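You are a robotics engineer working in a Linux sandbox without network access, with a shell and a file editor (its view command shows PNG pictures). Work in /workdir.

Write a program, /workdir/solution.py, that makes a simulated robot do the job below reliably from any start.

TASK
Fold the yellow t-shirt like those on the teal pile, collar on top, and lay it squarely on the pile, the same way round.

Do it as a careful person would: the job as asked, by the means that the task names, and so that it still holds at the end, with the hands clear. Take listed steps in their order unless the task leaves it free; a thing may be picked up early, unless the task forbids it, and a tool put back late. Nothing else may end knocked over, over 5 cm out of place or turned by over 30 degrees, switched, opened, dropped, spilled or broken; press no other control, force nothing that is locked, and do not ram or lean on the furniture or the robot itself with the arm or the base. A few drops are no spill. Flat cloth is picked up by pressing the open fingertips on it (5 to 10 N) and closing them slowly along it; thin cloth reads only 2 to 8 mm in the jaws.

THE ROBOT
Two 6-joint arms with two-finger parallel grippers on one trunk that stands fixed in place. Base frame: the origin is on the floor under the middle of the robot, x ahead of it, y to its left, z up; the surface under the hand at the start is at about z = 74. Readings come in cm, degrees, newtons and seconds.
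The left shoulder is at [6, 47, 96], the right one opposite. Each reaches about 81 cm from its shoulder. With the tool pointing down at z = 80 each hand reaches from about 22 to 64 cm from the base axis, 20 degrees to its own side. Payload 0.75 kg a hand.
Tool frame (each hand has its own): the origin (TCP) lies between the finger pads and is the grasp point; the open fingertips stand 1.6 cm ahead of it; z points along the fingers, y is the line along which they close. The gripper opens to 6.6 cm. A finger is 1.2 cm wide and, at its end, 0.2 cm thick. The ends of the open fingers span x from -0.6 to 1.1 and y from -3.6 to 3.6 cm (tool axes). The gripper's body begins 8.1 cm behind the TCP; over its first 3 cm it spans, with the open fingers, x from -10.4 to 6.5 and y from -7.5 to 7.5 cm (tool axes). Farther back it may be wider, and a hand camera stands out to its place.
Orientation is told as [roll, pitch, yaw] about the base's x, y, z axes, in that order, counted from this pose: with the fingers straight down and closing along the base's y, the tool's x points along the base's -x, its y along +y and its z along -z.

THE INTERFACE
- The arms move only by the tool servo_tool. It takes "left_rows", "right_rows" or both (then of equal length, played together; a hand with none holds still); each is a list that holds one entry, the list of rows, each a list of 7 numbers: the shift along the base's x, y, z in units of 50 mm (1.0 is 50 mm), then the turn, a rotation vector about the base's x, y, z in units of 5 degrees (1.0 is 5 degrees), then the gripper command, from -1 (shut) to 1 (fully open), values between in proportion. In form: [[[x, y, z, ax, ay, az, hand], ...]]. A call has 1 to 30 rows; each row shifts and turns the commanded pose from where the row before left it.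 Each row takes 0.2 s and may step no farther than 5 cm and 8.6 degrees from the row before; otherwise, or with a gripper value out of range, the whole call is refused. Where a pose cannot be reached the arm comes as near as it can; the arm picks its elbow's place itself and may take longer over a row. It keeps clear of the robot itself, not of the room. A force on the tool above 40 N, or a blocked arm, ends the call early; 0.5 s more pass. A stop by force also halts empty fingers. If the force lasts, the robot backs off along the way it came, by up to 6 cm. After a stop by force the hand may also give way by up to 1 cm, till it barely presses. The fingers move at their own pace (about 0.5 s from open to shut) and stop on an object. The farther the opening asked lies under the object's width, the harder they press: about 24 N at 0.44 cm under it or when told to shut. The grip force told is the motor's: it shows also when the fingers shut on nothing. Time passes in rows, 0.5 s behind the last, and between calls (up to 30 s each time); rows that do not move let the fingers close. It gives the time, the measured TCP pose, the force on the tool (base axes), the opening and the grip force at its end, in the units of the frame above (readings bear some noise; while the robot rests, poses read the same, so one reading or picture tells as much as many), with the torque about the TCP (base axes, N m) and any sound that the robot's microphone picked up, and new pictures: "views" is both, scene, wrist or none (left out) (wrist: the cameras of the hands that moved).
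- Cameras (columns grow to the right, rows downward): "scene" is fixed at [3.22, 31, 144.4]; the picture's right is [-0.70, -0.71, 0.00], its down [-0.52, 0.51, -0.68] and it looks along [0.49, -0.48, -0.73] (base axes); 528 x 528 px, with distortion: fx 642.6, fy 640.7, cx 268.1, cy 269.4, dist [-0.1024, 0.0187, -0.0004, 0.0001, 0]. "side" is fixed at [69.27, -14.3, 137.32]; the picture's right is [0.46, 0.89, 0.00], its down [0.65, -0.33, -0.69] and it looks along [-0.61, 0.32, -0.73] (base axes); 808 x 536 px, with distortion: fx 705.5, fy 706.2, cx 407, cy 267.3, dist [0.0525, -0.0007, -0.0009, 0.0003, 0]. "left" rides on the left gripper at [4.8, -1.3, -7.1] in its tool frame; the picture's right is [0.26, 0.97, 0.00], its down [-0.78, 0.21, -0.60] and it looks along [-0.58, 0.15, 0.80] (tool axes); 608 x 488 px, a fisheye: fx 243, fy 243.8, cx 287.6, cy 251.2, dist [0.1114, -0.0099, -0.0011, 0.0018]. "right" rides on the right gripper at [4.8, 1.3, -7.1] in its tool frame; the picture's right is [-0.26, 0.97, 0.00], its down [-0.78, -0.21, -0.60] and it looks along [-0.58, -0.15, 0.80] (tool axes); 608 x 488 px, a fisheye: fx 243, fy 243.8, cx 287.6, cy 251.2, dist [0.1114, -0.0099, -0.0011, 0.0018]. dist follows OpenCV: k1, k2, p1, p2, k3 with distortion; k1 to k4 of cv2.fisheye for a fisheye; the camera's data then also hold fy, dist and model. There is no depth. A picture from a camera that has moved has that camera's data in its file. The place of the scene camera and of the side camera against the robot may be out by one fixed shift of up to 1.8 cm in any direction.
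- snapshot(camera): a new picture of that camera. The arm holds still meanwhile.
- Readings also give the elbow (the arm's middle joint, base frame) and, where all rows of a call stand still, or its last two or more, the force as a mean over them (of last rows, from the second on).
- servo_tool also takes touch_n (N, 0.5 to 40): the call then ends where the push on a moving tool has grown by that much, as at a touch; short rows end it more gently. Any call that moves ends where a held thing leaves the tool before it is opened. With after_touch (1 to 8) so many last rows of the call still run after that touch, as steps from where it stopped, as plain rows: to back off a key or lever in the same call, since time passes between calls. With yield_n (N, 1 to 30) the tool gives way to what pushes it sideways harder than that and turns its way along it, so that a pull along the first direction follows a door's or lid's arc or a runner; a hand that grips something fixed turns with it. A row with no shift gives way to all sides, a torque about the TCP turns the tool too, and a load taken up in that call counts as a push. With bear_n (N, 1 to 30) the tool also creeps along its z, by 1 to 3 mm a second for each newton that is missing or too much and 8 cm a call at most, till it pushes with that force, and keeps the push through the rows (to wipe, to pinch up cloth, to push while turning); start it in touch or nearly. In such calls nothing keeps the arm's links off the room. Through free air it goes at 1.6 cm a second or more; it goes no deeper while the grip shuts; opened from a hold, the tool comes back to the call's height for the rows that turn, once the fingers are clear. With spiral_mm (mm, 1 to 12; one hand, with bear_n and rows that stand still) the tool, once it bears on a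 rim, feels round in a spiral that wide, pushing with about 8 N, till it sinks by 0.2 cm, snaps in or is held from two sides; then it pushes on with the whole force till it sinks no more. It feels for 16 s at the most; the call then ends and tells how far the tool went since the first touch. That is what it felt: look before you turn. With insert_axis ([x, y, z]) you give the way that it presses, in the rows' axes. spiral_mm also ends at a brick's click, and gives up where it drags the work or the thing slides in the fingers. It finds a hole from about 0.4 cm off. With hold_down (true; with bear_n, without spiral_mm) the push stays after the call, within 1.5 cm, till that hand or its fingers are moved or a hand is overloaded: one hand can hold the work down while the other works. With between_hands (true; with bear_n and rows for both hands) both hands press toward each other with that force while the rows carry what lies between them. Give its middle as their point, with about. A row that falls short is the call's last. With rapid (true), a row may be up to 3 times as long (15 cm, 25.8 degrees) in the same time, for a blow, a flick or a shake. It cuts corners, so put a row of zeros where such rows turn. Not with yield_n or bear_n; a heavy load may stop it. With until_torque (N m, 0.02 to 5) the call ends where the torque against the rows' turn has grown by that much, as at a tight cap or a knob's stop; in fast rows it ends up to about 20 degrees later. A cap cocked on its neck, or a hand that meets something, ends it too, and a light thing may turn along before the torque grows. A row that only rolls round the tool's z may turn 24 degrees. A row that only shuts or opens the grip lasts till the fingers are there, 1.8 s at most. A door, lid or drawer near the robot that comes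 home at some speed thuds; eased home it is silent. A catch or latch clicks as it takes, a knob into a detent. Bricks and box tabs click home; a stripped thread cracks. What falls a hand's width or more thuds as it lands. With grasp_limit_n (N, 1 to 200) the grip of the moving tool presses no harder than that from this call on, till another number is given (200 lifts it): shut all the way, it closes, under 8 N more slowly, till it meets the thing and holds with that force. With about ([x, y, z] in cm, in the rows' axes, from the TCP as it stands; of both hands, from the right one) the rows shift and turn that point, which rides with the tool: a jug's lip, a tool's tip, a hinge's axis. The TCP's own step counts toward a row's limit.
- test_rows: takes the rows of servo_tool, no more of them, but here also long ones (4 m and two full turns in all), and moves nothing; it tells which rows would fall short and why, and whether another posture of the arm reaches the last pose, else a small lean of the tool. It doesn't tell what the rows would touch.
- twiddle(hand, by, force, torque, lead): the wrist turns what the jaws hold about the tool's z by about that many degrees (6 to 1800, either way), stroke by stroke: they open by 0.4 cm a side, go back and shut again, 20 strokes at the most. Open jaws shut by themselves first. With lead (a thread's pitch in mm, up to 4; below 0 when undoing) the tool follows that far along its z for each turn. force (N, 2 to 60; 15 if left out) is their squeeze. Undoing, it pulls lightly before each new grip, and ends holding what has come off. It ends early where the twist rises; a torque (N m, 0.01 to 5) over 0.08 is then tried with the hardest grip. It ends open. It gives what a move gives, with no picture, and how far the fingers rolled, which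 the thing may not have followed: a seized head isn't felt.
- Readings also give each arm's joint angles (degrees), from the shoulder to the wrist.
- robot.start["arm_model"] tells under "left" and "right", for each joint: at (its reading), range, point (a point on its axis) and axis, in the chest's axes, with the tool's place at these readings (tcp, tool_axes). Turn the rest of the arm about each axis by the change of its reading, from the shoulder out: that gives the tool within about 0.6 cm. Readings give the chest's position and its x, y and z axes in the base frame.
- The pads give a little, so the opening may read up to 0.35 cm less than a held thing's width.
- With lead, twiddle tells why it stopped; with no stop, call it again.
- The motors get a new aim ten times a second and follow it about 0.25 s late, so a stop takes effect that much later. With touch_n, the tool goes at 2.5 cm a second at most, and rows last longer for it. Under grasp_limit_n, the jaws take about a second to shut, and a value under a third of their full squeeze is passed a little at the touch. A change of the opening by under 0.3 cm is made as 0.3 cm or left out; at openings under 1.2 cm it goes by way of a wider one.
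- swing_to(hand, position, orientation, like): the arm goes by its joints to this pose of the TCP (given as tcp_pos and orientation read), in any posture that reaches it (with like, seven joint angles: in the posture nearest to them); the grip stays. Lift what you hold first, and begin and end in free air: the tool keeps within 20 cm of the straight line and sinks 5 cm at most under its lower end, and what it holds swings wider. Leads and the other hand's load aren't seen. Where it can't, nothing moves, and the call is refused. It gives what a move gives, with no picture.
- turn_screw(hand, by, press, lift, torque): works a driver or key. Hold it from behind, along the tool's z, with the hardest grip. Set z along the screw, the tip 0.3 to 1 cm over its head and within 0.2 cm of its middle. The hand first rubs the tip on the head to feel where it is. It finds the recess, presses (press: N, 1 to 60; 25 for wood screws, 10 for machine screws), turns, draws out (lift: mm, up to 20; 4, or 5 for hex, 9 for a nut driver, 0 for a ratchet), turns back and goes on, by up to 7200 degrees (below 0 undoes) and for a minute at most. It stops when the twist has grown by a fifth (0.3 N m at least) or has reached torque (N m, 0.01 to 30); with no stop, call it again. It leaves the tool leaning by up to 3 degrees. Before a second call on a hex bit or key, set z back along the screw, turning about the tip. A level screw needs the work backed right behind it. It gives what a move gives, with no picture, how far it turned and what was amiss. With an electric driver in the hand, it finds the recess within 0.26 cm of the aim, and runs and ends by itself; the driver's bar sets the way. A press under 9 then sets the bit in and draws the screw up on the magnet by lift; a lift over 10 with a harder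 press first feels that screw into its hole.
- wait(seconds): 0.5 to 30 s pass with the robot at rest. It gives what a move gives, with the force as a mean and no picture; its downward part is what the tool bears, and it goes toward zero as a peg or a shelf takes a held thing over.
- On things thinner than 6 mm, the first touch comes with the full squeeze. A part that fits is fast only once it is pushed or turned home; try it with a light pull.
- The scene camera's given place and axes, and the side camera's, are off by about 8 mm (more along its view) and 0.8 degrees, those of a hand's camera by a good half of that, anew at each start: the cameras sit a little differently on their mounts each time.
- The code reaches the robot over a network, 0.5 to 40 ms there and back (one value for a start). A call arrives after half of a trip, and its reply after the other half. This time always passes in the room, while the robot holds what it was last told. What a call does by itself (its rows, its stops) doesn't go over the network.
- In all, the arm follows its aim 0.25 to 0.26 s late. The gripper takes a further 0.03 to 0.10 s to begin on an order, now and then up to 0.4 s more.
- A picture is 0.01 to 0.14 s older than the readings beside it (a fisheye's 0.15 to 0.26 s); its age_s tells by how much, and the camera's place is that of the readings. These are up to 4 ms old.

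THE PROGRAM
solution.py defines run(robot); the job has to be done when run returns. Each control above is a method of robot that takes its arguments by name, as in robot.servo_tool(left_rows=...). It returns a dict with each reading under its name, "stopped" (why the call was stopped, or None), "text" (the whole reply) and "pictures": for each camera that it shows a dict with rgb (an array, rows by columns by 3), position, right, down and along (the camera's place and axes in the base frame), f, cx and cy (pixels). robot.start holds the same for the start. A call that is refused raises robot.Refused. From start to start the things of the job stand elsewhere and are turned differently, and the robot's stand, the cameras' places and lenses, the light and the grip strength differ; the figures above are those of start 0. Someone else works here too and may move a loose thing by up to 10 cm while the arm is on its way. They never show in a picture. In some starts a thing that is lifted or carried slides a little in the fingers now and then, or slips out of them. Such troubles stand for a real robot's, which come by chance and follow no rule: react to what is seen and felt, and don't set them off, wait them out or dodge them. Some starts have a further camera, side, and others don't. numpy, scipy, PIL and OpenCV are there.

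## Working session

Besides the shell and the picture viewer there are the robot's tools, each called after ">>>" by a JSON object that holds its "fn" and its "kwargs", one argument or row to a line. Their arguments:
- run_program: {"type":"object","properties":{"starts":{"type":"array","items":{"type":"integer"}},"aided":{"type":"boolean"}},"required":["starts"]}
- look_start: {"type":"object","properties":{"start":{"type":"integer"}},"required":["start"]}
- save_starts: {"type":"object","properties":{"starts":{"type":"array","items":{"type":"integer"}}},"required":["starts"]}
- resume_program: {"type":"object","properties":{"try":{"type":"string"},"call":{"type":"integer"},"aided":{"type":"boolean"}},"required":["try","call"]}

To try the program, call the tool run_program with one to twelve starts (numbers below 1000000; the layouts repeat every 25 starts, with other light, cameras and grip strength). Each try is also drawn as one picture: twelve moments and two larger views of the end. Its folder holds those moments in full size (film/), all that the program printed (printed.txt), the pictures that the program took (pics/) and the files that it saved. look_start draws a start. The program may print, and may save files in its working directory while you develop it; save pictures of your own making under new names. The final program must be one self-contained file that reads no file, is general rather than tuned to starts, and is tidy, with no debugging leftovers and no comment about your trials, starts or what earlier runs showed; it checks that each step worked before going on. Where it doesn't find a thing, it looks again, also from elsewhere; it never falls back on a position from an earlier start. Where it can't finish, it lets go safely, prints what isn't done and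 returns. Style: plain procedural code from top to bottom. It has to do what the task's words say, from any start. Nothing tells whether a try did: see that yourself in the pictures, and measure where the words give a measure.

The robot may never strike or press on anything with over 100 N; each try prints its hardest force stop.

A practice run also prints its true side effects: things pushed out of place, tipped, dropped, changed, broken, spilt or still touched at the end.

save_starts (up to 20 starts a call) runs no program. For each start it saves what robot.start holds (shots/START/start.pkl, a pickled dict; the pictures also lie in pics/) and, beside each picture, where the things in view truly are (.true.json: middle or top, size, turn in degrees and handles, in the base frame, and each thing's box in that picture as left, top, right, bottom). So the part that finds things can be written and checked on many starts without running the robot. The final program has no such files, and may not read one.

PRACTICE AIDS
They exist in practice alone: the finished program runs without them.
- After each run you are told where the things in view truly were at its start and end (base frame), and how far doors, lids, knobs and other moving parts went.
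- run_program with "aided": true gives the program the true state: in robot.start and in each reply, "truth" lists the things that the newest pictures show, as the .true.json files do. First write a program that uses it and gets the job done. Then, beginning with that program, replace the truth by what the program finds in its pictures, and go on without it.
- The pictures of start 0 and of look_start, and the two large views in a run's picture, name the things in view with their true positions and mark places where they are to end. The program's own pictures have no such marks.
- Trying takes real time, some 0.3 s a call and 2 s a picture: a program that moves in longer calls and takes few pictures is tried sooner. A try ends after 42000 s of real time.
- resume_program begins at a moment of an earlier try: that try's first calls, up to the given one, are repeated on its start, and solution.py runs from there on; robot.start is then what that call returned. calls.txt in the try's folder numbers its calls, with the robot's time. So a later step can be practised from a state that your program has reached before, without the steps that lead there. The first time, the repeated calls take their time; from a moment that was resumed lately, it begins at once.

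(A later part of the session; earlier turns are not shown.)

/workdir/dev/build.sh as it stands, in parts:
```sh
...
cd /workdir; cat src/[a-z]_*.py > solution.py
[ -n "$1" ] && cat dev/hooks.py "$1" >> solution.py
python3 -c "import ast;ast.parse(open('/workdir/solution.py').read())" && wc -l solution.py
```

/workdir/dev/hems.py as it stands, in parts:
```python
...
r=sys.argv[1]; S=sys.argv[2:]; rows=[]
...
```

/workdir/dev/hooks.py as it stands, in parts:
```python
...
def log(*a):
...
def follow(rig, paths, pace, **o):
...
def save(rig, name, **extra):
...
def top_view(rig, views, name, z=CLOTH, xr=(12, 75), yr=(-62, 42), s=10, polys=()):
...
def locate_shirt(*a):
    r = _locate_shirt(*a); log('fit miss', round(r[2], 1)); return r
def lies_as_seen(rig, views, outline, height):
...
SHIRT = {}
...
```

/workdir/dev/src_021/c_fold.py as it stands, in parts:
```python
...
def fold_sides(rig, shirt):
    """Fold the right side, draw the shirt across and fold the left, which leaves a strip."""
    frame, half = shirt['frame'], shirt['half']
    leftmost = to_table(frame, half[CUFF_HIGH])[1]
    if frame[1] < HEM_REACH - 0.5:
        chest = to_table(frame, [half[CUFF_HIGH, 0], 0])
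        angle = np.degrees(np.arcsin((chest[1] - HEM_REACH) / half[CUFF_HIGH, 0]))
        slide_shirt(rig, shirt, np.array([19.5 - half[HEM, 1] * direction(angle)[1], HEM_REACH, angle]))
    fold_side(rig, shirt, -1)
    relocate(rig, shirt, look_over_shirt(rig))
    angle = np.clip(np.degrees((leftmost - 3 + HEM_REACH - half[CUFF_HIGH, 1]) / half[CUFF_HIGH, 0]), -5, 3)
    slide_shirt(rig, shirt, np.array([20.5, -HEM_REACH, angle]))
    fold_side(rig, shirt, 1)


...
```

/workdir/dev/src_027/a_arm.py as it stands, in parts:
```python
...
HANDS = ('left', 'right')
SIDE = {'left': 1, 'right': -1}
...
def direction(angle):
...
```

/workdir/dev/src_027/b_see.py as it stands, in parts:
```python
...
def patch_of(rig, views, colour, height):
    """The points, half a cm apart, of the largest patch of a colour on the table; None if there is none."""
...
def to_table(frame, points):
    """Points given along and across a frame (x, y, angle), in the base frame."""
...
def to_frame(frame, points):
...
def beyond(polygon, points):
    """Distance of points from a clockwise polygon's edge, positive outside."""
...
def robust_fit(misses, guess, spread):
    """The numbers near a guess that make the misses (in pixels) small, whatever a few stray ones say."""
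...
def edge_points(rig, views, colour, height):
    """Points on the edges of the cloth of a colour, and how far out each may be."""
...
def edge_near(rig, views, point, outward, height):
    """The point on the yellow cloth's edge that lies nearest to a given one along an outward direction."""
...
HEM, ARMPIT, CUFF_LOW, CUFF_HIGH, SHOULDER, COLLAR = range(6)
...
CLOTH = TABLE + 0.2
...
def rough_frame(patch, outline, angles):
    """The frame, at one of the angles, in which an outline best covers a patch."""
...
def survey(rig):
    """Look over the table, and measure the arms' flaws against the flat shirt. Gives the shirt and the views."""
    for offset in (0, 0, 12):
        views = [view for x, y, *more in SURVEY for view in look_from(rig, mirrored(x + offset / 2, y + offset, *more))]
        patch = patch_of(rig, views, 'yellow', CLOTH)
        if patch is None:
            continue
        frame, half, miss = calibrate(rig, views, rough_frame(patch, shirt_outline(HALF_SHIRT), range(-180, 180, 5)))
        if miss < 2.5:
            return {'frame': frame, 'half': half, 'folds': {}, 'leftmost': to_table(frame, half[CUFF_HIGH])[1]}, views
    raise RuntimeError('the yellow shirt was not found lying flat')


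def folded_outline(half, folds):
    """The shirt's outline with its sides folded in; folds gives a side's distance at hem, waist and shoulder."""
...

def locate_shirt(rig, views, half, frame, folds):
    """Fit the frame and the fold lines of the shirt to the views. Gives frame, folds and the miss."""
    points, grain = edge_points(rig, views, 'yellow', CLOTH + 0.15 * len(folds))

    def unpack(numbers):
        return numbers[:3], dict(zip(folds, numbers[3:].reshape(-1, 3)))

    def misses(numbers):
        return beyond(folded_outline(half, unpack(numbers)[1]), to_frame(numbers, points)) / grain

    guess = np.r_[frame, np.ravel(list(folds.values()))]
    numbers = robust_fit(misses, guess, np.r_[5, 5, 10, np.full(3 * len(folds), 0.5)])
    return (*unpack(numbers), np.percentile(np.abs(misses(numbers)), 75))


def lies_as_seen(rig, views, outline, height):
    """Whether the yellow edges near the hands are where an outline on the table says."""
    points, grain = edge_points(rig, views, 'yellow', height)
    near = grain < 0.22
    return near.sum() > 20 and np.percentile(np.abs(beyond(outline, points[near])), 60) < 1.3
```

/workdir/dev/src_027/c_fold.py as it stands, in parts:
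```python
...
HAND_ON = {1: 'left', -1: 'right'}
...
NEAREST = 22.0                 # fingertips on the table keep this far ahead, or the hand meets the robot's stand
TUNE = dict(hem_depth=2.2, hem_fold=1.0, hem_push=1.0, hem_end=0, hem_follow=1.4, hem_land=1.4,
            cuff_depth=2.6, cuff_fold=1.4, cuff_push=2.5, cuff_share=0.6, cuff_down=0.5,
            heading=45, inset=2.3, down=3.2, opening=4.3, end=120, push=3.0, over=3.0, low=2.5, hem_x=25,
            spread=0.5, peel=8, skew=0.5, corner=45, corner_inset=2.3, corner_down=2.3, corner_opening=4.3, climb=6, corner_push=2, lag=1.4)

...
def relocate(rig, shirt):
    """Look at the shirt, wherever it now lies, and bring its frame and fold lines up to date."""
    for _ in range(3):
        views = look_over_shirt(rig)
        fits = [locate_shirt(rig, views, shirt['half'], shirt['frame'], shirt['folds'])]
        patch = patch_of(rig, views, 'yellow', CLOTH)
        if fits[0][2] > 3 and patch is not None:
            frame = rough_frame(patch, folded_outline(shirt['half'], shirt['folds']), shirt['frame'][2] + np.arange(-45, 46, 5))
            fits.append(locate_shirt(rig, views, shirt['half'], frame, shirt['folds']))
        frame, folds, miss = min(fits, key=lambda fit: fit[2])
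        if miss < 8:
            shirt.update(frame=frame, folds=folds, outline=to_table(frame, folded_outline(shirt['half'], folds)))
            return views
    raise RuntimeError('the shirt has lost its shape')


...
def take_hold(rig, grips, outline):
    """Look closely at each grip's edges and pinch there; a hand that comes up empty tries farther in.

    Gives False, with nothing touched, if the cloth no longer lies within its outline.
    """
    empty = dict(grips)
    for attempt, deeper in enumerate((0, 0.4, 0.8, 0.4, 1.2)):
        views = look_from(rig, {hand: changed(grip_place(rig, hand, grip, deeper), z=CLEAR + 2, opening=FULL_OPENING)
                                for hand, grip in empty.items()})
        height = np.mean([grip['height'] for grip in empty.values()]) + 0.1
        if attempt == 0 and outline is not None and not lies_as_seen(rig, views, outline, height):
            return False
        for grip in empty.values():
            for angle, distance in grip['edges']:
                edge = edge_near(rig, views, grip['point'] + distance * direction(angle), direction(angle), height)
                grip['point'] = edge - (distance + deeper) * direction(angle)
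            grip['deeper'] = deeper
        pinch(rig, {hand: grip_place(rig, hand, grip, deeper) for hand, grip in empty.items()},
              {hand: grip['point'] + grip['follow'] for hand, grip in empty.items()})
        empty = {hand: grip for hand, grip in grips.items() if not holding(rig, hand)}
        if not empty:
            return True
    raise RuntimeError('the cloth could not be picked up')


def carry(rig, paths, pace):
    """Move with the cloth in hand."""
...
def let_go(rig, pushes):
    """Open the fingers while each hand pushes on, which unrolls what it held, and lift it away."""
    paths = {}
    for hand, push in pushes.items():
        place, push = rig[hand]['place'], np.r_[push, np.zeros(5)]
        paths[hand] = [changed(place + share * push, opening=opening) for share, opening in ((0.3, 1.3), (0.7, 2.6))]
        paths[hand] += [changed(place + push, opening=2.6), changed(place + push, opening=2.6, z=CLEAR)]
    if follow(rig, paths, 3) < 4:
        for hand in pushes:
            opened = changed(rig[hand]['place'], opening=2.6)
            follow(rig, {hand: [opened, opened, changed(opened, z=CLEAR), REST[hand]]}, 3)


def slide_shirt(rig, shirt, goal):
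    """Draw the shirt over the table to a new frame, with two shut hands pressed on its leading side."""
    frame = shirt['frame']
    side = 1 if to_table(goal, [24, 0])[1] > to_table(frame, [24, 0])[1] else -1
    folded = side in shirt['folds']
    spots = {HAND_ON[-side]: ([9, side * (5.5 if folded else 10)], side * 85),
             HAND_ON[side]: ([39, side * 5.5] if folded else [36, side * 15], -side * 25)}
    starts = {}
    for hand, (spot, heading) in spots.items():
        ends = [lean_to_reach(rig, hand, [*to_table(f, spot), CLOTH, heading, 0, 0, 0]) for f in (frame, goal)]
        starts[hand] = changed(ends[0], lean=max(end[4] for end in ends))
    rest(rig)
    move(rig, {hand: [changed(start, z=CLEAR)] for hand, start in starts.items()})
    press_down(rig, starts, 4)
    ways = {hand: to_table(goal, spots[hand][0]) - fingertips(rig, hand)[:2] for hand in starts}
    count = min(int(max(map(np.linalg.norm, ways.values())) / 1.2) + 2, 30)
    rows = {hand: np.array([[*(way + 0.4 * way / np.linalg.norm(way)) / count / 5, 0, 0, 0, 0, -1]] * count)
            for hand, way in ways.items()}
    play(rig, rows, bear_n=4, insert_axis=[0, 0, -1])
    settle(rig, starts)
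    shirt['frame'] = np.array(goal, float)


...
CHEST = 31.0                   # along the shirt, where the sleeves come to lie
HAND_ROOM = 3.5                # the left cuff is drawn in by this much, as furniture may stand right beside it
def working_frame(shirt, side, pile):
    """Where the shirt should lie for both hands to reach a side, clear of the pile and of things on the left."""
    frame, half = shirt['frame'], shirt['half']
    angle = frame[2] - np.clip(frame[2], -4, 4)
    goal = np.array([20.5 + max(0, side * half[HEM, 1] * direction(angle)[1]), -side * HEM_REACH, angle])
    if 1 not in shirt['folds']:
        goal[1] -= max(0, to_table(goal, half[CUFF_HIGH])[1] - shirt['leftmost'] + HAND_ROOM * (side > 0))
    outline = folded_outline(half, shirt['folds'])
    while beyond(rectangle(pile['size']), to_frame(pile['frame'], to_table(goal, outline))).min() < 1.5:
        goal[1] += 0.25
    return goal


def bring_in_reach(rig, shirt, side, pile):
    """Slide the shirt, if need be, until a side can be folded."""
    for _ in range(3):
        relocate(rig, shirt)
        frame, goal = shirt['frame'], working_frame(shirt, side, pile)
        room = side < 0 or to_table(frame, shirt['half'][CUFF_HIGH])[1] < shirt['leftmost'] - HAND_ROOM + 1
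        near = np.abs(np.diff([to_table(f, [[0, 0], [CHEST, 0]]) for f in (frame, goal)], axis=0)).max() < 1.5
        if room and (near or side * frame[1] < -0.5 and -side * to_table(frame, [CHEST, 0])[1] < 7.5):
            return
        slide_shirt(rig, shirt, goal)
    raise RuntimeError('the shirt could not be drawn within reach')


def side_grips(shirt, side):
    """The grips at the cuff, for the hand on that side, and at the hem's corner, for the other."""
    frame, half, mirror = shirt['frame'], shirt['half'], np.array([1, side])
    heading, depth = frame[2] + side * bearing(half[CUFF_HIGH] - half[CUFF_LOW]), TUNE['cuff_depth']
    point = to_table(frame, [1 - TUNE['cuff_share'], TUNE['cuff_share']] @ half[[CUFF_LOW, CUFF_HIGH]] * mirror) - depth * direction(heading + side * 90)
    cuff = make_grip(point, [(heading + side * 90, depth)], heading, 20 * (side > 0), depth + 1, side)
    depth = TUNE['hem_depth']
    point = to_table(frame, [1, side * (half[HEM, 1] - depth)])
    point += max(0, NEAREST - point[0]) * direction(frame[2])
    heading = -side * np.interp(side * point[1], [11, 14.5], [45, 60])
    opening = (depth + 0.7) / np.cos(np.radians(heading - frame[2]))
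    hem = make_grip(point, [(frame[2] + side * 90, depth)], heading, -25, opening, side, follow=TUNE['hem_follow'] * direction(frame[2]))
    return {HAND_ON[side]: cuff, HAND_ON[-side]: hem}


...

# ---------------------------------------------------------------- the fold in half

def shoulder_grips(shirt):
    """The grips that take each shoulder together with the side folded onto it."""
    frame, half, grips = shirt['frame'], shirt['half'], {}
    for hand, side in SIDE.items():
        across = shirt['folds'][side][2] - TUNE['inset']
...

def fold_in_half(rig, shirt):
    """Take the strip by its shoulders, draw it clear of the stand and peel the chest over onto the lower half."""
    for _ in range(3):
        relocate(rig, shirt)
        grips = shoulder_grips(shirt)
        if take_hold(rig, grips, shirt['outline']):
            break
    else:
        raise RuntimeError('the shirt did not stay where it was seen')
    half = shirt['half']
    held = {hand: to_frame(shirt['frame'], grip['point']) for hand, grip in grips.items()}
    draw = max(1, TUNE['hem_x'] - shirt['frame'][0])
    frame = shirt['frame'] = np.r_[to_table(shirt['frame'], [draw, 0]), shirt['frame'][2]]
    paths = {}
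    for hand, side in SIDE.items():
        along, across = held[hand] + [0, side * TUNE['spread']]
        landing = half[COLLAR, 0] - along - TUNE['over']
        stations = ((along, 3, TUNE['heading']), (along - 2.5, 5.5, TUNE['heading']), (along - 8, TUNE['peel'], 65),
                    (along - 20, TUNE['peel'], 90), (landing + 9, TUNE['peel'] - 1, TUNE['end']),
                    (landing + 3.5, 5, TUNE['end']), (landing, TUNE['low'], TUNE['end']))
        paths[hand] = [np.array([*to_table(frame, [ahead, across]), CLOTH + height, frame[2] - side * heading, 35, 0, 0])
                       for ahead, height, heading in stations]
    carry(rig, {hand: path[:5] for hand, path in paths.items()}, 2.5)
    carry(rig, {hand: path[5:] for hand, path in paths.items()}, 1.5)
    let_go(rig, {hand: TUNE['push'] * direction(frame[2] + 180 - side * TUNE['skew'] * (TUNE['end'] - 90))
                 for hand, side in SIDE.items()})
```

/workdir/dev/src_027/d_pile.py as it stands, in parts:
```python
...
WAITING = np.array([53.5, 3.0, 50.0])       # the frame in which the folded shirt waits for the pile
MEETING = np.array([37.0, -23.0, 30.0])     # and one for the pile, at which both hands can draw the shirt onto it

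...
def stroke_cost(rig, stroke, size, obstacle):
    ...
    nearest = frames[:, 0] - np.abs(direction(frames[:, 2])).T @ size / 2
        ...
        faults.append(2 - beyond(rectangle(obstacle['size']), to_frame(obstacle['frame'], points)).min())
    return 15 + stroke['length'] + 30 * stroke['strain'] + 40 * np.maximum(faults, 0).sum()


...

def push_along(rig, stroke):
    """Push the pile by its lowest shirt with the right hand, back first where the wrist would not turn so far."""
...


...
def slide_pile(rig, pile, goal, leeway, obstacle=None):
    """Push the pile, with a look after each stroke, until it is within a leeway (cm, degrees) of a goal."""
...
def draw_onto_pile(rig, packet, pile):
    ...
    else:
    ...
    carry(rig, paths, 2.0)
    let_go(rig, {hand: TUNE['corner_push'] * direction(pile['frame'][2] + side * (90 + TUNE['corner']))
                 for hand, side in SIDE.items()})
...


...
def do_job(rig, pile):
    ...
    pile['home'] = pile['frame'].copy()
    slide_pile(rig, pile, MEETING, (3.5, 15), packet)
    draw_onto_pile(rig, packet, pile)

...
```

View /tmp/m.png

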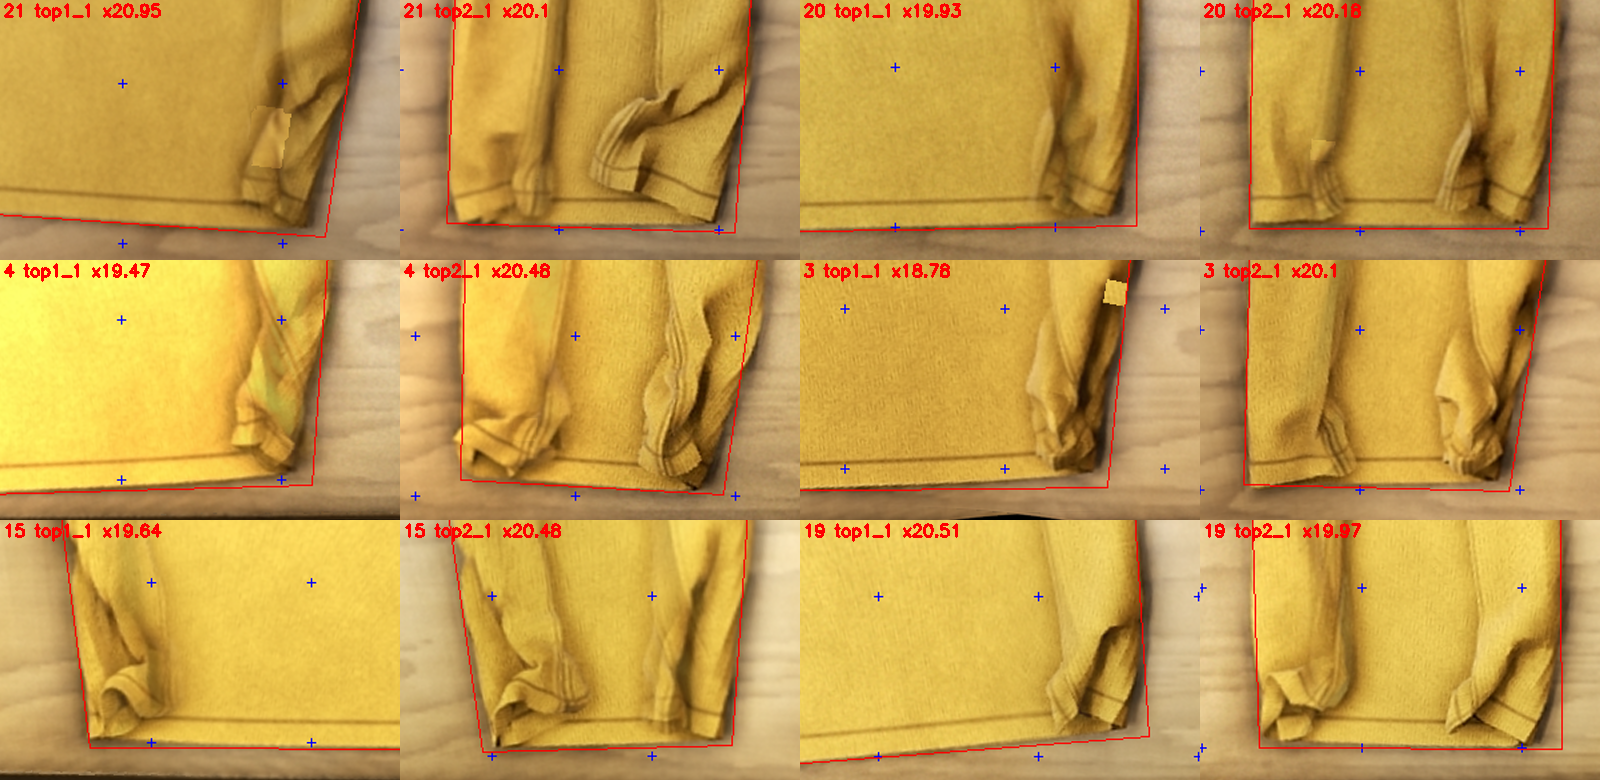

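```bash
cd /workdir
python3 - <<'E'
import re
p='src/b_see.py'; s=open(p).read()
old=s[s.index('def locate_shirt('):s.index('def lies_as_seen')]
new='''def locate_shirt(rig, views, shirt, frame):
    """Fit the shirt's frame, from a guess, its slack and its fold lines to the views. Gives them with the miss."""
    points, grain = edge_points(rig, views, 'yellow', CLOTH + 0.15 * len(shirt['folds']))

    def unpack(numbers):
        half, folds = shirt['flat'] * [numbers[3], 1], dict(zip(shirt['folds'], numbers[4:].reshape(-1, 3)))
        return {'frame': numbers[:3], 'half': half, 'folds': folds,
                'outline': to_table(numbers[:3], folded_outline(half, folds))}

    def misses(numbers):
        return beyond(unpack(numbers)['outline'], points) / grain

    guess = np.r_[frame, 1, np.ravel(list(shirt['folds'].values()))]
    numbers = robust_fit(misses, guess, np.r_[5, 5, 10, 0.02, np.full(len(guess) - 4, 0.5)])
    return {**unpack(numbers), 'miss': np.percentile(np.abs(misses(numbers)), 75)}


'''
s=s.replace(old,new)
s=s.replace("""            return {'frame': frame, 'half': half, 'folds': {}, 'leftmost': to_table(frame, half[CUFF_HIGH])[1]}, views""",
"""            leftmost = to_table(frame, half[CUFF_HIGH])[1]
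            return {'frame': frame, 'flat': half, 'half': half, 'folds': {}, 'leftmost': leftmost}, views""")
old=s[s.index('def lies_as_seen'):]
new='''def lies_as_seen(rig, views, colour, outline, height):
    """Whether the edges of a colour near the hands are where an outline on the table says."""
    points, grain = edge_points(rig, views, colour, height)
    near = grain < 0.22
    return near.sum() > 20 and np.percentile(np.abs(beyond(outline, points[near])), 60) < 1.6
'''
s=s.replace(old,new)
open(p,'w').write(s)

p='src/c_fold.py'; s=open(p).read()
old=s[s.index("        fits = [locate_shirt(rig, views, shirt['half']"):s.index("    raise RuntimeError('the shirt has lost its shape')")]
new='''        fits = [locate_shirt(rig, views, shirt, shirt['frame'])]
        patch = patch_of(rig, views, 'yellow', CLOTH)
        if fits[0]['miss'] > 3 and patch is not None:
            outline, angles = folded_outline(shirt['half'], shirt['folds']), shirt['frame'][2] + np.arange(-45, 46, 5)
            fits.append(locate_shirt(rig, views, shirt, rough_frame(patch, outline, angles)))
        best = min(fits, key=lambda fit: fit['miss'])
        if best['miss'] < 8:
            shirt.update(best)
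            return views
'''
s=s.replace(old,new)
s=s.replace("not lies_as_seen(rig, views, outline, height)","not lies_as_seen(rig, views, 'yellow', outline, height)")
s=s.replace("if attempt == 0 and outline is not None and not","if attempt == 0 and not")
s=s.replace("""    if follow(rig, paths, 3) < 4:
        for hand in pushes:""","""    if paths and follow(rig, paths, 3) < 4:
        for hand in pushes:""")
old=s[s.index('def slide_shirt('):s.index("    starts = {}\n    for hand, (spot, heading)")]
new='''def leading_spots(shirt, goal):
    """For each hand a spot on the shirt, at the edge that leads on the way to a frame, and a heading."""
    ahead, aside = to_frame(shirt['frame'], to_table(goal, [24, 0])) - [24, 0]
    widths = {side: 5.5 if side in shirt['folds'] else 11 for side in HAND_ON}
    if abs(ahead) > abs(aside):
        return {HAND_ON[side]: ([39.5 if ahead > 0 else 3, side * width], -side * 40) for side, width in widths.items()}
    side = int(np.sign(aside))
    return {HAND_ON[-side]: ([9, side * min(widths[side], 10)], side * 85),
            HAND_ON[side]: ([39, side * 5.5] if side in shirt['folds'] else [36, side * 15], -side * 25)}


def slide_shirt(rig, shirt, goal):
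    """Draw the shirt over the table to a new frame, with two shut hands pressed on it."""
    frame, spots = shirt['frame'], leading_spots(shirt, goal)
'''
s=s.replace(old,new)
s=s.replace("""    goal = np.array([20.5 + max(""","""    goal = np.array([TUNE['work_x'] + max(""")
old=s[s.index('def bring_in_reach('):s.index('def side_grips(')]
new='''def bring_in_reach(rig, shirt, side, pile):
    """Slide the shirt, if need be, sideways and then lengthwise until a side can be folded."""
    for attempt in range(6):
        relocate(rig, shirt)
        frame, goal = shirt['frame'], working_frame(shirt, side, pile)
        shifts = to_table(goal, [[0, 0], [CHEST, 0]]) - to_table(frame, [[0, 0], [CHEST, 0]])
        room = side < 0 or to_table(frame, shirt['half'][CUFF_HIGH])[1] < shirt['leftmost'] - HAND_ROOM + 1
        between = side * frame[1] < -0.5 and -side * to_table(frame, [CHEST, 0])[1] < 7.5
        ahead = goal[0] - frame[0]
        if not room or not between and np.abs(shifts[:, 1]).max() > 1.5:
            goal[0] = frame[0] + np.clip(ahead, *0.4 * abs(shifts[:, 1].mean()) * np.array([-1, 1]))
        elif not -2.5 < ahead < (0.9 if attempt < 2 else 2):
            goal = np.r_[to_table(frame, [ahead + 0.3, 0]), frame[2]]
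        else:
            return
        slide_shirt(rig, shirt, goal)
    raise RuntimeError('the shirt could not be drawn within reach')


'''
s=s.replace(old,new)
s=s.replace("point = to_table(frame, [1, side * (half[HEM, 1] - depth)])","point = to_table(frame, [TUNE['hem_along'], side * (half[HEM, 1] - depth)])")
s=s.replace("hem_x=25,","hem_x=26, work_x=22, hem_along=1.0,").replace("over=3.0","over=3.3").replace("lag=1.4","lag=1.2")
old=s[s.index("    half = shirt['half']\n    held = "):]
new='''    held = {hand: to_frame(shirt['frame'], grip['point']) for hand, grip in grips.items()}
    frame, draw = shirt['frame'], np.clip(TUNE['hem_x'] - shirt['frame'][0], 2, 5)

    def paths_through(stations, origins):
        return {hand: [np.array([*to_table(frame, [origins[hand] + ahead, held[hand][1] + side * TUNE['spread']]),
                                 CLOTH + height, frame[2] - side * heading, 35, 0, 0])
                       for ahead, height, heading in stations] for hand, side in SIDE.items()}

    peel = ((0, 3, TUNE['heading']), (-2.5, 5.5, TUNE['heading']), (-8, TUNE['peel'], 65), (-20, TUNE['peel'], 90))
    carry(rig, paths_through(peel, {hand: held[hand][0] + draw for hand in HANDS}), 2.5)
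    hem = max(locate_hem(rig, frame, draw - SLACK), NEAREST - 0.5 - frame[0])
    landings = {hand: hem + TUNE['over'] + grip['deeper'] for hand, grip in grips.items()}
    carry(rig, paths_through([(9, TUNE['peel'] - 1, TUNE['end'])], landings), 2.5)
    carry(rig, paths_through([(3.5, 5, TUNE['end']), (0, TUNE['low'], TUNE['end'])], landings), 1.5)
    let_go(rig, {hand: TUNE['push'] * direction(frame[2] + 180 - side * TUNE['skew'] * (TUNE['end'] - 90))
                 for hand, side in SIDE.items()})
    shirt['frame'] = np.r_[to_table(frame, [hem, 0]), frame[2]]
'''
s=s.replace(old,new)
s=s.replace('''def fold_in_half(rig, shirt):''','''def locate_hem(rig, frame, guess):
    """How far along a frame the middle of the hem now lies, seen from where the hands are."""
    views = [take_view(rig, hand) for hand in HANDS]
    edges = [edge_near(rig, views, to_table(frame, [guess, across]), -direction(frame[2]), CLOTH + 0.2)
             for across in (-3, 0, 3)]
    return np.median(to_frame(frame, np.array(edges))[:, 0])


def fold_in_half(rig, shirt):''')
s=s.replace('''# ---------------------------------------------------------------- the fold in half

''','''# ---------------------------------------------------------------- the fold in half

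SLACK = 2.3                    # the strip lengthens by about this much before its hem follows a pull


''')
open(p,'w').write(s)

p='src/d_pile.py'; s=open(p).read()
s=s.replace("MEETING = np.array([37.0, -23.0, 30.0])","MEETING = np.array([39.0, -23.0, 29.0])")
s=s.replace("slide_pile(rig, pile, MEETING, (3.5, 15), packet)","slide_pile(rig, pile, MEETING, (3.2, 15), packet)")
s=s.replace("30 * stroke['strain'] + 40","40 * stroke['strain'] ** 2 + 40")
s=s.replace("direction(pile['frame'][2] + side * (90 + TUNE['corner']))","direction(pile['frame'][2] + side * TUNE['corner_way'])")
open(p,'w').write(s)
p='src/c_fold.py'; s=open(p).read()
s=s.replace("corner_push=2,","corner_push=2, corner_way=125,")
open(p,'w').write(s)

p='dev/hooks.py'; s=open(p).read()
s=s.replace("log('fit miss', round(r[2], 1)); return r","log('fit miss', round(r['miss'], 1), 'length', round(r['half'][6, 0], 1)); return r")
old=s[s.index('def lies_as_seen('):s.index('def push_along(')]
new='''def lies_as_seen(rig, views, colour, outline, height):
    points, grain = edge_points(rig, views, colour, height); near = grain < 0.22
    ok = _lies(rig, views, colour, outline, height); log('LIES', colour, ok, near.sum(), np.percentile(np.abs(beyond(outline, points[near])), [50, 60, 80]) if near.any() else ''); return ok
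_hem = locate_hem; _view = take_view; LAST = []
def take_view(rig, hand):
    v = _view(rig, hand); LAST[:] = LAST[-1:] + [v]; return v
def locate_hem(rig, frame, guess):
    h = _hem(rig, frame, guess); log('HEM', round(frame[0] + h, 1), 'guess', round(frame[0] + guess, 1)); save(rig, 'hem', views=list(LAST), shirt=SHIRT)
    top_view(rig, LAST, 'hem', xr=(14, 50), yr=(-18, 18), s=12, z=CLOTH + .2, polys=[to_table(frame, [[h, -9], [h, 9]])]); return h
'''
s=s.replace(old,new)
open(p,'w').write(s)
E
cat dev/t16.py
```

```text
exec(open('/workdir/solution.py').read())
L=pickle.load(open('dev/layouts.pkl','rb')); rig=pickle.load(open('runs/022_start1/pile.pkl','rb'))['rig']
size=np.array([22.9,18.9]); pk={'frame':WAITING,'size':np.array([22,20.])}
for s,(f,p) in L.items():
    out=[]; t=time.time()
    nearest = p[0] - np.abs(direction(p[2])) @ size / 2; home=p+[np.clip(STAND + 1 - nearest, 0, 1.5), 0, 0]
    pile={'frame':p,'size':size}
    for b,lee,ob in ((MEETING,(3.5,15),pk),(home,(2.4,14),None)):
        S=[]
        while not is_near(pile['frame'],b,*lee) and len(S)<5:
            S.append(next_stroke(rig,pile,b,np.r_[lee[0],lee],ob)); pile['frame']=S[-1]['frames'][-1]
        out.append(' + '.join(f"{k['frames'][-1].round()} s{k['strain']:.2f} f{(stroke_cost(rig,k,size,ob)-15-k['length']-30*k['strain'])/40:.1f}" for k in S))
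    print(s,p.round(),' | '.join(out).replace('f-0.0','').replace('f0.0',''),round(time.time()-t,1))
```

```bash
cd /workdir && python3 - <<'E'
p='src/c_fold.py'; s=open(p).read()
old=s[s.index("    widths = {side: 5.5"):s.index("def slide_shirt")]
new='''    shoulders = {side: [39, side * 5.5] if side in shirt['folds'] else [36.5, side * 15] for side in HAND_ON}
    hips = {side: [8, side * (5.5 if side in shirt['folds'] else 10)] for side in HAND_ON}
    if abs(ahead) > abs(aside):
        return {HAND_ON[side]: (spot, -side * 40) for side, spot in (shoulders if ahead > 0 else hips).items()}
    side = int(np.sign(aside))
    return {HAND_ON[-side]: (hips[side], side * 85), HAND_ON[side]: (shoulders[side], -side * 25)}


'''
s=s.replace(old,new); open(p,'w').write(s)
E
sed -i "s/(MEETING,(3.5,15),pk)/(MEETING,(3.2,15),pk)/; s/-30\*k\['strain'\])/-40*k['strain']**2)/" dev/t16.py
echo "V = {s: dict(hem_along=0.4) for s in (21, 10, 1, 17)}" > dev/e18.py; dev/build.sh dev/e18.py && python3 dev/t16.py
```

```text
1204 solution.py
0 [ 37. -42.   2.] [ 38. -23.  27.] s0.70  | [ 37. -42.   1.] s0.65  1.4
1 [ 49. -31.   4.] [ 50. -36.  38.] s0.58  + [ 39. -23.  30.] s0.22  | [ 42. -32.   4.] s0.29  + [ 49. -31.   4.] s0.09  2.8
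2 [ 40. -40. -19.] [ 39. -23.  30.] s0.31  | [ 40. -40. -18.] s0.41  1.5
3 [ 42. -37.  -1.] [ 39. -23.  30.] s0.28  | [ 43. -37.  -0.] s0.29  1.4
4 [ 35. -32.  -9.] [ 36. -19.  28.] s0.48  + [ 39. -23.  29.] s0.18  | [ 42. -33.  -7.] s0.37  + [ 35. -32.  -8.] s0.09  2.6
5 [ 38. -38.   2.] [ 38. -23.  27.] s0.57  | [ 39. -38.   1.] s0.51  1.4
6 [ 50. -36. -14.] [ 49. -42.   6.] s0.45  + [ 39. -23.  30.] s0.36  | [ 43. -34. -14.] s0.34  + [ 50. -36. -14.] s0.06  2.9
7 [ 39. -39.   9.] [ 38. -23.  27.] s0.64  | [ 39. -39.   8.] s0.58  1.3
8 [ 43. -33.  -7.] [ 39. -23.  28.] s0.58  | [ 43. -33.  -7.] s0.30  1.4
9 [ 47. -40.  29.] [ 39. -23.  29.] s0.17  | [ 47. -40.  29.] s0.16  1.4
10 [ 30. -40.   2.] [ 35. -18.  13.] s0.78  + [ 38. -24.  28.] s0.48  | [ 43. -37.  16.] s0.17  + [ 31. -40.   0.] s0.28  2.7
11 [ 40. -30. -10.] [ 39. -23.  28.] s0.58  | [ 40. -30. -10.] s0.68  1.3
12 [ 49. -36. -15.] [ 48. -41.   6.] s0.41  + [ 39. -23.  30.] s0.32  | [ 42. -34. -15.] s0.39  + [ 49. -36. -15.] s0.03  2.9
13 [ 36. -35. -19.] [ 38. -23.  27.] s0.52  | [ 37. -35. -18.] s0.73  1.5
14 [ 41. -47.  17.] [ 39. -23.  28.] s0.67  | [ 41. -47.  16.] s0.62  1.5
15 [ 37. -47. -20.] [ 39. -23.  28.] s0.35  | [ 37. -47. -19.] s0.43  1.6
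16 [ 42. -33. -20.] [ 39. -23.  28.] s0.73  | [ 42. -33. -19.] s0.41  1.4
17 [ 45. -43. -26.] [ 39. -23.  30.] s0.60  | [ 45. -43. -26.] s0.50  1.6
18 [ 47. -32. -18.] [ 45. -38. -14.] s0.06  + [ 39. -23.  28.] s0.58  | [ 44. -20.  29.] s0.22  + [ 47. -32. -17.] s0.35  3.0
19 [ 36. -32.  35.] [ 39. -37.  11.] s0.42  + [ 38. -23.  27.] s0.59  | [ 41. -29.  34.] s0.33  + [ 36. -32.  36.] s0.07  2.6
20 [ 51. -40.  21.] [ 39. -23.  30.] s0.38  | [ 51. -40.  22.] s0.37  1.4
21 [ 36. -42.  10.] [ 38. -23.  26.] s0.96  | [ 44. -41.  10.] s0.11  + [ 36. -42.  11.] s0.14  1.7
22 [ 39. -40.  13.] [ 38. -23.  27.] s0.72  | [ 39. -40.  12.] s0.66  1.4
23 [ 41. -47. -13.] [ 39. -23.  30.] s0.18  | [ 41. -47. -12.] s0.28  1.6
24 [ 35. -34. -28.] [ 38. -23.  27.] s0.62  | [ 41. -36. -21.] s0.40  + [ 35. -34. -27.] s0.10  1.8
```

>>> {"fn": "run_program", "kwargs": {
  "starts": [21,10,1,17,4,3,18,24],
  "aided": true
}}

```text
start 21: the program ran to its end; ended at 407 s after 276 calls; force stops 1, the hardest at 46 N; side effects: none; picture: runs/028_start21/film.png
truly, at the start (base frame, cm): yellow t-shirt middle [43.9, 4.4, 74.2], its own corners (two of the hem, then the upper outer ends) [[19.0, -9.5, 74.2], [22.8, 23.6, 74.2], [58.2, 28.2, 74.3], [52.4, -22.0, 74.3]], the middle of its top edge [64.1, 2.1, 74.2], 100% lying open; folded teal t-shirt middle [35.8, -42.1, 77.1], turned -80.0 degrees; folded teal t-shirt middle [37.2, -42.0, 75.0], turned -82.0 degrees
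truly, at the end (base frame, cm): yellow t-shirt middle [33.2, -42.7, 79.3], its own corners (two of the hem, then the upper outer ends) [[45.2, -36.8, 80.2], [43.9, -39.9, 79.1], [33.4, -39.8, 78.6], [35.4, -46.7, 79.6]], the middle of its top edge [41.4, -39.8, 80.4], 29% lying open; folded teal t-shirt middle [34.9, -42.0, 77.1], turned -78.0 degrees; folded teal t-shirt middle [35.7, -41.3, 75.0], turned -80.0 degrees

start 10: the program ran to its end; ended at 518 s after 451 calls; force stops 0; side effects: none; picture: runs/028_start10/film.png
truly, at the start (base frame, cm): yellow t-shirt middle [42.5, -1.2, 74.2], its own corners (two of the hem, then the upper outer ends) [[19.5, -18.0, 74.2], [19.2, 15.3, 74.2], [53.8, 24.1, 74.3], [54.2, -26.3, 74.3]], the middle of its top edge [62.8, -1.1, 74.2], 100% lying open; folded teal t-shirt middle [29.7, -39.9, 77.1], turned -88.0 degrees; folded teal t-shirt middle [30.9, -40.6, 75.0], turned -90.0 degrees
truly, at the end (base frame, cm): yellow t-shirt middle [51.9, 2.2, 75.2], its own corners (two of the hem, then the upper outer ends) [[55.9, 13.8, 76.1], [62.5, 8.1, 75.0], [46.7, 6.8, 76.4], [53.6, -0.5, 74.8]], the middle of its top edge [58.5, 9.1, 74.6], 28% lying open; folded teal t-shirt middle [33.6, -39.5, 77.1], turned -87.0 degrees; folded teal t-shirt middle [34.7, -39.5, 75.0], turned -89.0 degrees
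The shirt is not folded and laid on the pile: the pile could not be slid to its place

start 1: the program ran to its end; ended at 332 s after 233 calls; force stops 0; side effects: none; picture: runs/028_start1/film.png
truly, at the start (base frame, cm): yellow t-shirt middle [42.6, 10.3, 74.2], its own corners (two of the hem, then the upper outer ends) [[18.4, -4.8, 74.2], [20.6, 28.4, 74.2], [55.7, 34.7, 74.3], [52.4, -15.7, 74.3]], the middle of its top edge [62.8, 8.9, 74.2], 100% lying open; folded teal t-shirt middle [49.2, -30.9, 77.1], turned -86.0 degrees; folded teal t-shirt middle [50.6, -31.5, 75.0], turned -89.0 degrees
truly, at the end (base frame, cm): yellow t-shirt middle [48.3, -31.1, 79.3], its own corners (two of the hem, then the upper outer ends) [[58.2, -21.5, 79.4], [60.8, -30.0, 79.3], [48.1, -28.4, 78.6], [50.3, -34.1, 79.5]], the middle of its top edge [57.5, -30.7, 79.3], 28% lying open; folded teal t-shirt middle [49.4, -31.7, 77.1], turned -88.0 degrees; folded teal t-shirt middle [50.1, -31.0, 75.0], turned -87.0 degrees

start 17: the program ran to its end; ended at 325 s after 227 calls; force stops 0; side effects: none; picture: runs/028_start17/film.png
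truly, at the start (base frame, cm): yellow t-shirt middle [42.1, -3.5, 74.2], its own corners (two of the hem, then the upper outer ends) [[19.9, -21.3, 74.2], [18.1, 11.9, 74.2], [52.2, 22.3, 74.3], [54.7, -28.0, 74.2]], the middle of its top edge [62.4, -2.4, 74.2], 100% lying open; folded teal t-shirt middle [44.9, -43.3, 77.1], turned -116.0 degrees; folded teal t-shirt middle [45.4, -44.0, 75.0], turned -118.0 degrees
truly, at the end (base frame, cm): yellow t-shirt middle [42.6, -42.8, 79.1], its own corners (two of the hem, then the upper outer ends) [[52.8, -47.6, 79.1], [49.7, -55.4, 79.4], [46.2, -39.5, 79.8], [40.5, -39.0, 78.7]], the middle of its top edge [51.3, -45.4, 80.3], 32% lying open; folded teal t-shirt middle [43.9, -42.8, 77.1], turned -118.0 degrees; folded teal t-shirt middle [44.9, -42.8, 75.0], turned -117.0 degrees

start 4: the program ran to its end; ended at 296 s after 205 calls; force stops 0; side effects: none; picture: runs/028_start4/film.png
truly, at the start (base frame, cm): yellow t-shirt middle [42.1, 5.8, 74.2], its own corners (two of the hem, then the upper outer ends) [[18.8, -10.7, 74.2], [19.1, 22.6, 74.2], [53.8, 30.9, 74.3], [53.4, -19.5, 74.3]], the middle of its top edge [62.4, 5.6, 74.2], 100% lying open; folded teal t-shirt middle [35.4, -31.5, 77.1], turned -99.0 degrees; folded teal t-shirt middle [36.3, -33.0, 75.0], turned -101.0 degrees
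truly, at the end (base frame, cm): yellow t-shirt middle [33.7, -30.6, 79.2], its own corners (two of the hem, then the upper outer ends) [[45.6, -28.3, 79.7], [44.3, -36.4, 79.0], [36.3, -26.4, 79.1], [35.9, -35.4, 79.5]], the middle of its top edge [43.3, -31.6, 79.3], 29% lying open; folded teal t-shirt middle [34.5, -30.9, 77.1], turned -99.0 degrees; folded teal t-shirt middle [36.2, -31.8, 75.0], turned -100.0 degrees

start 3: the program ran to its end; ended at 255 s after 185 calls; force stops 0; side effects: none; picture: runs/028_start3/film.png
truly, at the start (base frame, cm): yellow t-shirt middle [42.7, 1.3, 74.2], its own corners (two of the hem, then the upper outer ends) [[19.2, -14.9, 74.2], [19.9, 18.4, 74.2], [54.7, 26.3, 74.3], [53.7, -24.2, 74.3]], the middle of its top edge [63.0, 0.9, 74.2], 100% lying open; folded teal t-shirt middle [42.5, -36.6, 77.1], turned -91.0 degrees; folded teal t-shirt middle [43.6, -37.5, 75.0], turned -94.0 degrees
truly, at the end (base frame, cm): yellow t-shirt middle [41.4, -35.6, 79.2], its own corners (two of the hem, then the upper outer ends) [[53.7, -30.1, 78.9], [53.8, -38.2, 77.6], [42.1, -30.4, 79.2], [43.5, -40.3, 79.6]], the middle of its top edge [50.4, -35.5, 79.1], 27% lying open; folded teal t-shirt middle [40.2, -36.3, 77.1], turned -87.0 degrees; folded teal t-shirt middle [42.3, -36.3, 75.0], turned -92.0 degrees

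start 18: the program ran to its end; ended at 339 s after 225 calls; force stops 0; side effects: none; picture: runs/028_start18/film.png
truly, at the start (base frame, cm): yellow t-shirt middle [45.0, 8.8, 74.2], its own corners (two of the hem, then the upper outer ends) [[19.9, -4.8, 74.2], [24.2, 28.3, 74.2], [59.6, 32.4, 74.3], [53.2, -17.7, 74.3]], the middle of its top edge [65.1, 6.2, 74.2], 100% lying open; folded teal t-shirt middle [46.6, -31.8, 77.1], turned -108.0 degrees; folded teal t-shirt middle [47.2, -32.7, 75.0], turned -110.0 degrees
truly, at the end (base frame, cm): yellow t-shirt middle [45.9, -31.8, 79.3], its own corners (two of the hem, then the upper outer ends) [[59.1, -29.1, 80.1], [56.1, -38.6, 79.2], [48.4, -28.7, 78.7], [46.6, -36.5, 79.5]], the middle of its top edge [55.1, -34.6, 78.7], 29% lying open; folded teal t-shirt middle [45.9, -32.3, 77.1], turned -111.0 degrees; folded teal t-shirt middle [46.5, -32.1, 75.0], turned -109.0 degrees

start 24: the program ran to its end; ended at 270 s after 197 calls; force stops 0; side effects: none; picture: runs/028_start24/film.png
truly, at the start (base frame, cm): yellow t-shirt middle [42.9, 7.4, 74.2], its own corners (two of the hem, then the upper outer ends) [[20.0, -9.6, 74.2], [19.5, 23.7, 74.2], [54.0, 32.8, 74.3], [54.8, -17.6, 74.3]], the middle of its top edge [63.2, 7.7, 74.2], 100% lying open; folded teal t-shirt middle [35.1, -33.6, 77.1], turned -118.0 degrees; folded teal t-shirt middle [35.5, -34.3, 75.0], turned -120.0 degrees
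truly, at the end (base frame, cm): yellow t-shirt middle [35.6, -34.1, 79.2], its own corners (two of the hem, then the upper outer ends) [[49.1, -34.3, 79.6], [44.5, -42.8, 79.1], [36.4, -31.9, 78.6], [35.1, -38.2, 79.4]], the middle of its top edge [43.8, -38.4, 78.7], 30% lying open; folded teal t-shirt middle [36.2, -33.6, 77.1], turned -114.0 degrees; folded teal t-shirt middle [37.0, -33.9, 75.0], turned -115.0 degrees
```

```bash
cd /workdir && dev/rep.sh 028 21 10 1 17 4 3 18 24; for s in 21 10 1 17 4 3 18 24; do echo "$s $(grep -E '^HEM' runs/028_start$s/log.txt) slides $(grep -c ^SLIDE runs/028_start$s/log.txt) strokes $(grep -c ^STROKE runs/028_start$s/log.txt) $(grep -E '^LIES' runs/028_start$s/log.txt | awk '{print $3,$6}' | tr '\n' ' ')"; done
```

```text
== 21 {r0.35, l0.28} {l0.41, r0.0} {r0.28} {l0.0, r0.48} {l0.35} {l0.21, r0.41} 
PACKET packet1 frame: [ 32.86, -3.7 , 175.05], size: [22.34, 20.14], miss: 2.02
PACKET packet2 frame: [53.96, 2.46, 52.95], size: [22.52, 19.51], miss: 1.76
 TEXT 176 14 None right hand out of reach, approached as far as the arm can: row 14 row 14: the arm would meet the robots body; short by 0.9 cm and 0.
 TEXT 177 1 None right hand out of reach, approached as far as the arm can: row 1 row 1: the arm would meet the robots body; short by 2.2 cm and 1.0 d
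 TEXT 178 1 None right hand out of reach, approached as far as the arm can: row 1 row 1: the arm would meet the robots body; short by 2.6 cm and 1.0 d
 TEXT 179 1 None right hand out of reach, approached as far as the arm can: row 1 row 1: the arm would meet the robots body; short by 3.0 cm and 1.0 d
 TEXT 180 1 None right hand out of reach, approached as far as the arm can: row 1 row 1: the arm would meet the robots body; short by 3.2 cm and 1.0 d
 TEXT 181 1 None right hand out of reach, approached as far as the arm can: row 1 row 1: the arm would meet the robots body; short by 3.8 cm and 1.0 d
 TEXT 182 1 None right hand out of reach, approached as far as the arm can: row 1 row 1: the arm would meet the robots body; short by 3.9 cm and 2.0 d
== 10 {l0.31, r0.22} {r0.43, l0.25} {l0.37, r0.34} 
PACKET packet1 frame: [ 33.92, 2.42, 177.25], size: [21.61, 18.99], miss: 1.41
PACKET packet2 frame: [52.89, 3.2 , 50.88], size: [21.58, 18.65], miss: 2.00
 TEXT 169 11 None right hand out of reach, approached as far as the arm can: row 11 row 11: the arm would meet the robots body; short by 0.9 cm and 0.
 TEXT 170 1 None right hand out of reach, approached as far as the arm can: row 1 row 1: the arm would meet the robots body; short by 4.5 cm and 0.0 d
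 TEXT 171 1 None right hand out of reach, approached as far as the arm can: row 1 row 1: the arm would meet the robots body; short by 2.8 cm and 0.0 d
 TEXT 172 1 None right hand out of reach, approached as far as the arm can: row 1 row 1: the arm would meet the robots body; short by 4.8 cm and 1.0 d
 TEXT 173 1 None right hand out of reach, approached as far as the arm can: row 1 row 1: the arm would meet the robots body; short by 4.9 cm and 1.0 d
 TEXT 174 1 None right hand out of reach, approached as far as the arm can: row 1 row 1: the arm would meet the robots body; short by 3.3 cm and 1.0 d
 TEXT 175 1 None right hand out of reach, approached as far as the arm can: row 1 row 1: the arm would meet the robots body; short by 3.3 cm and 1.0 d
== 1 {r0.22, l0.26} {l0.3, r0.18} {l0.3, r0.15} {l0.0, r0.18} {l0.0} {l0.48} 
PACKET packet1 frame: [ 32.99, -2.94, 182.48], size: [21.36, 19.64], miss: 1.26
PACKET packet2 frame: [52.82, 1.66, 51.14], size: [21.3 , 19.01], miss: 1.58
PACKET end1 frame: [ 38.9 , -23.14, 45.1 ], size: [22.42, 19.19], miss: 1.18 rel [0.08 0.46] 9.8
PACKET end2 frame: [ 43.15, -31.57, 14.22], size: [22.22, 19.09], miss: 1.01
PACKET end3 frame: [ 49.62, -31.25, 12.3 ], size: [22.18, 19.15], miss: 1.14
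== 17 {l0.32, r0.19} {r0.22, l0.26} {l0.0, r0.29} {l0.29} {l0.61, r0.29} 
PACKET packet1 frame: [ 34.34, 3.49, 172.59], size: [21.04, 22.6 ], miss: 1.13
PACKET packet2 frame: [53.33, 2.93, 52.72], size: [21.15, 22.67], miss: 1.64
PACKET end1 frame: [ 41.61, -21.82, 34.8 ], size: [22.48, 20.67], miss: 1.27 rel [0.17 0.3 ] 1.1
PACKET end2 frame: [ 44.56, -43.4 , -25.53], size: [22.23, 20.14], miss: 1.20
== 4 {r0.27, l0.27} {l0.43, r0.2} {l0.27, r0.27} {l0.2, r0.31} 
PACKET packet1 frame: [ 34.2 , -2.79, 180.06], size: [21.14, 19.39], miss: 1.05
PACKET packet2 frame: [53.44, 2.79, 51.37], size: [20.81, 19.25], miss: 0.90
PACKET end1 frame: [ 36.68, -23.2 , 29.97], size: [21.87, 19.75], miss: 0.90 rel [-0.28 0.3 ] 1.1
PACKET end2 frame: [ 34.18, -18.24, 15.48], size: [21.85, 19.62], miss: 0.83
PACKET end3 frame: [ 35.41, -30.07, -10.16], size: [21.67, 19.61], miss: 0.89
== 3 {r0.32, l0.25} {l0.43, r0.32} {l0.29, r0.4} {l0.22, r0.22} 
PACKET packet1 frame: [ 32.11, -3.58, 184.68], size: [21.54, 19.23], miss: 1.18
PACKET packet2 frame: [53.42, 2.17, 47.58], size: [21.99, 18.49], miss: 1.15
PACKET end1 frame: [ 38.43, -23.16, 38.73], size: [21.3 , 18.81], miss: 1.33 rel [-0.21 0.63] 4.8
PACKET end2 frame: [ 41.56, -35.71, 2.71], size: [21.26, 18.61], miss: 0.98
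== 18 {r0.44, l0.26} {l0.31, r0.22} {l0.33, r0.26} {l0.2, r0.2} 
PACKET packet1 frame: [ 33.61, -3.11, 181. ], size: [20.88, 19.56], miss: 0.83
PACKET packet2 frame: [53.43, 2.61, 49.98], size: [21.12, 19.61], miss: 1.02
PACKET end1 frame: [ 41.59, -21.35, 35.5 ], size: [21.86, 19.63], miss: 0.92 rel [0.22 0.48] 3.7
PACKET end2 frame: [ 44.29, -31.3 , -15.42], size: [21.7 , 19.31], miss: 0.82
PACKET end3 frame: [ 47.07, -32.69, -17.07], size: [21.63, 19.31], miss: 0.80
== 24 {r0.23, l0.27} {l0.32, r0.53} {l0.29, r0.44} {l0.21, r0.4} 
PACKET packet1 frame: [ 34.69, -3.22, 176.36], size: [21.32, 21.07], miss: 1.15
PACKET packet2 frame: [53.37, 3.1 , 53.39], size: [21.24, 20.11], miss: 1.05
PACKET end1 frame: [ 37.16, -23.75, 27.65], size: [21.89, 20.12], miss: 0.66 rel [ 0.62 -0.69] -2.8
PACKET end2 frame: [ 36.44, -34.42, -27.32], size: [21.74, 20.13], miss: 0.67
21 HEM 24.5 guess 23.7 slides 2 strokes 8 True 0.08 True 0.19 True 0.18 True 0.2 
10 HEM 24.2 guess 23.7 slides 3 strokes 9 True 0.25 True 0.17 True 0.25 
1 HEM 23.7 guess 23.7 slides 3 strokes 4 True 0.17 True 0.13 True 0.49 True 0.26 
17 HEM 25.5 guess 23.7 slides 3 strokes 4 True 0.12 True 0.12 True 0.32 True 0.66 
4 HEM 25.0 guess 23.7 slides 2 strokes 4 True 0.14 True 0.17 True 0.12 True 0.15 
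3 HEM 23.1 guess 23.7 slides 2 strokes 2 True 0.2 True 0.2 True 0.21 True 0.21 
18 HEM 24.3 guess 23.7 slides 2 strokes 6 True 0.2 True 0.22 True 0.17 True 0.25 
24 HEM 24.7 guess 23.7 slides 3 strokes 2 True 0.19 True 0.23 True 0.33 True 0.17 
```

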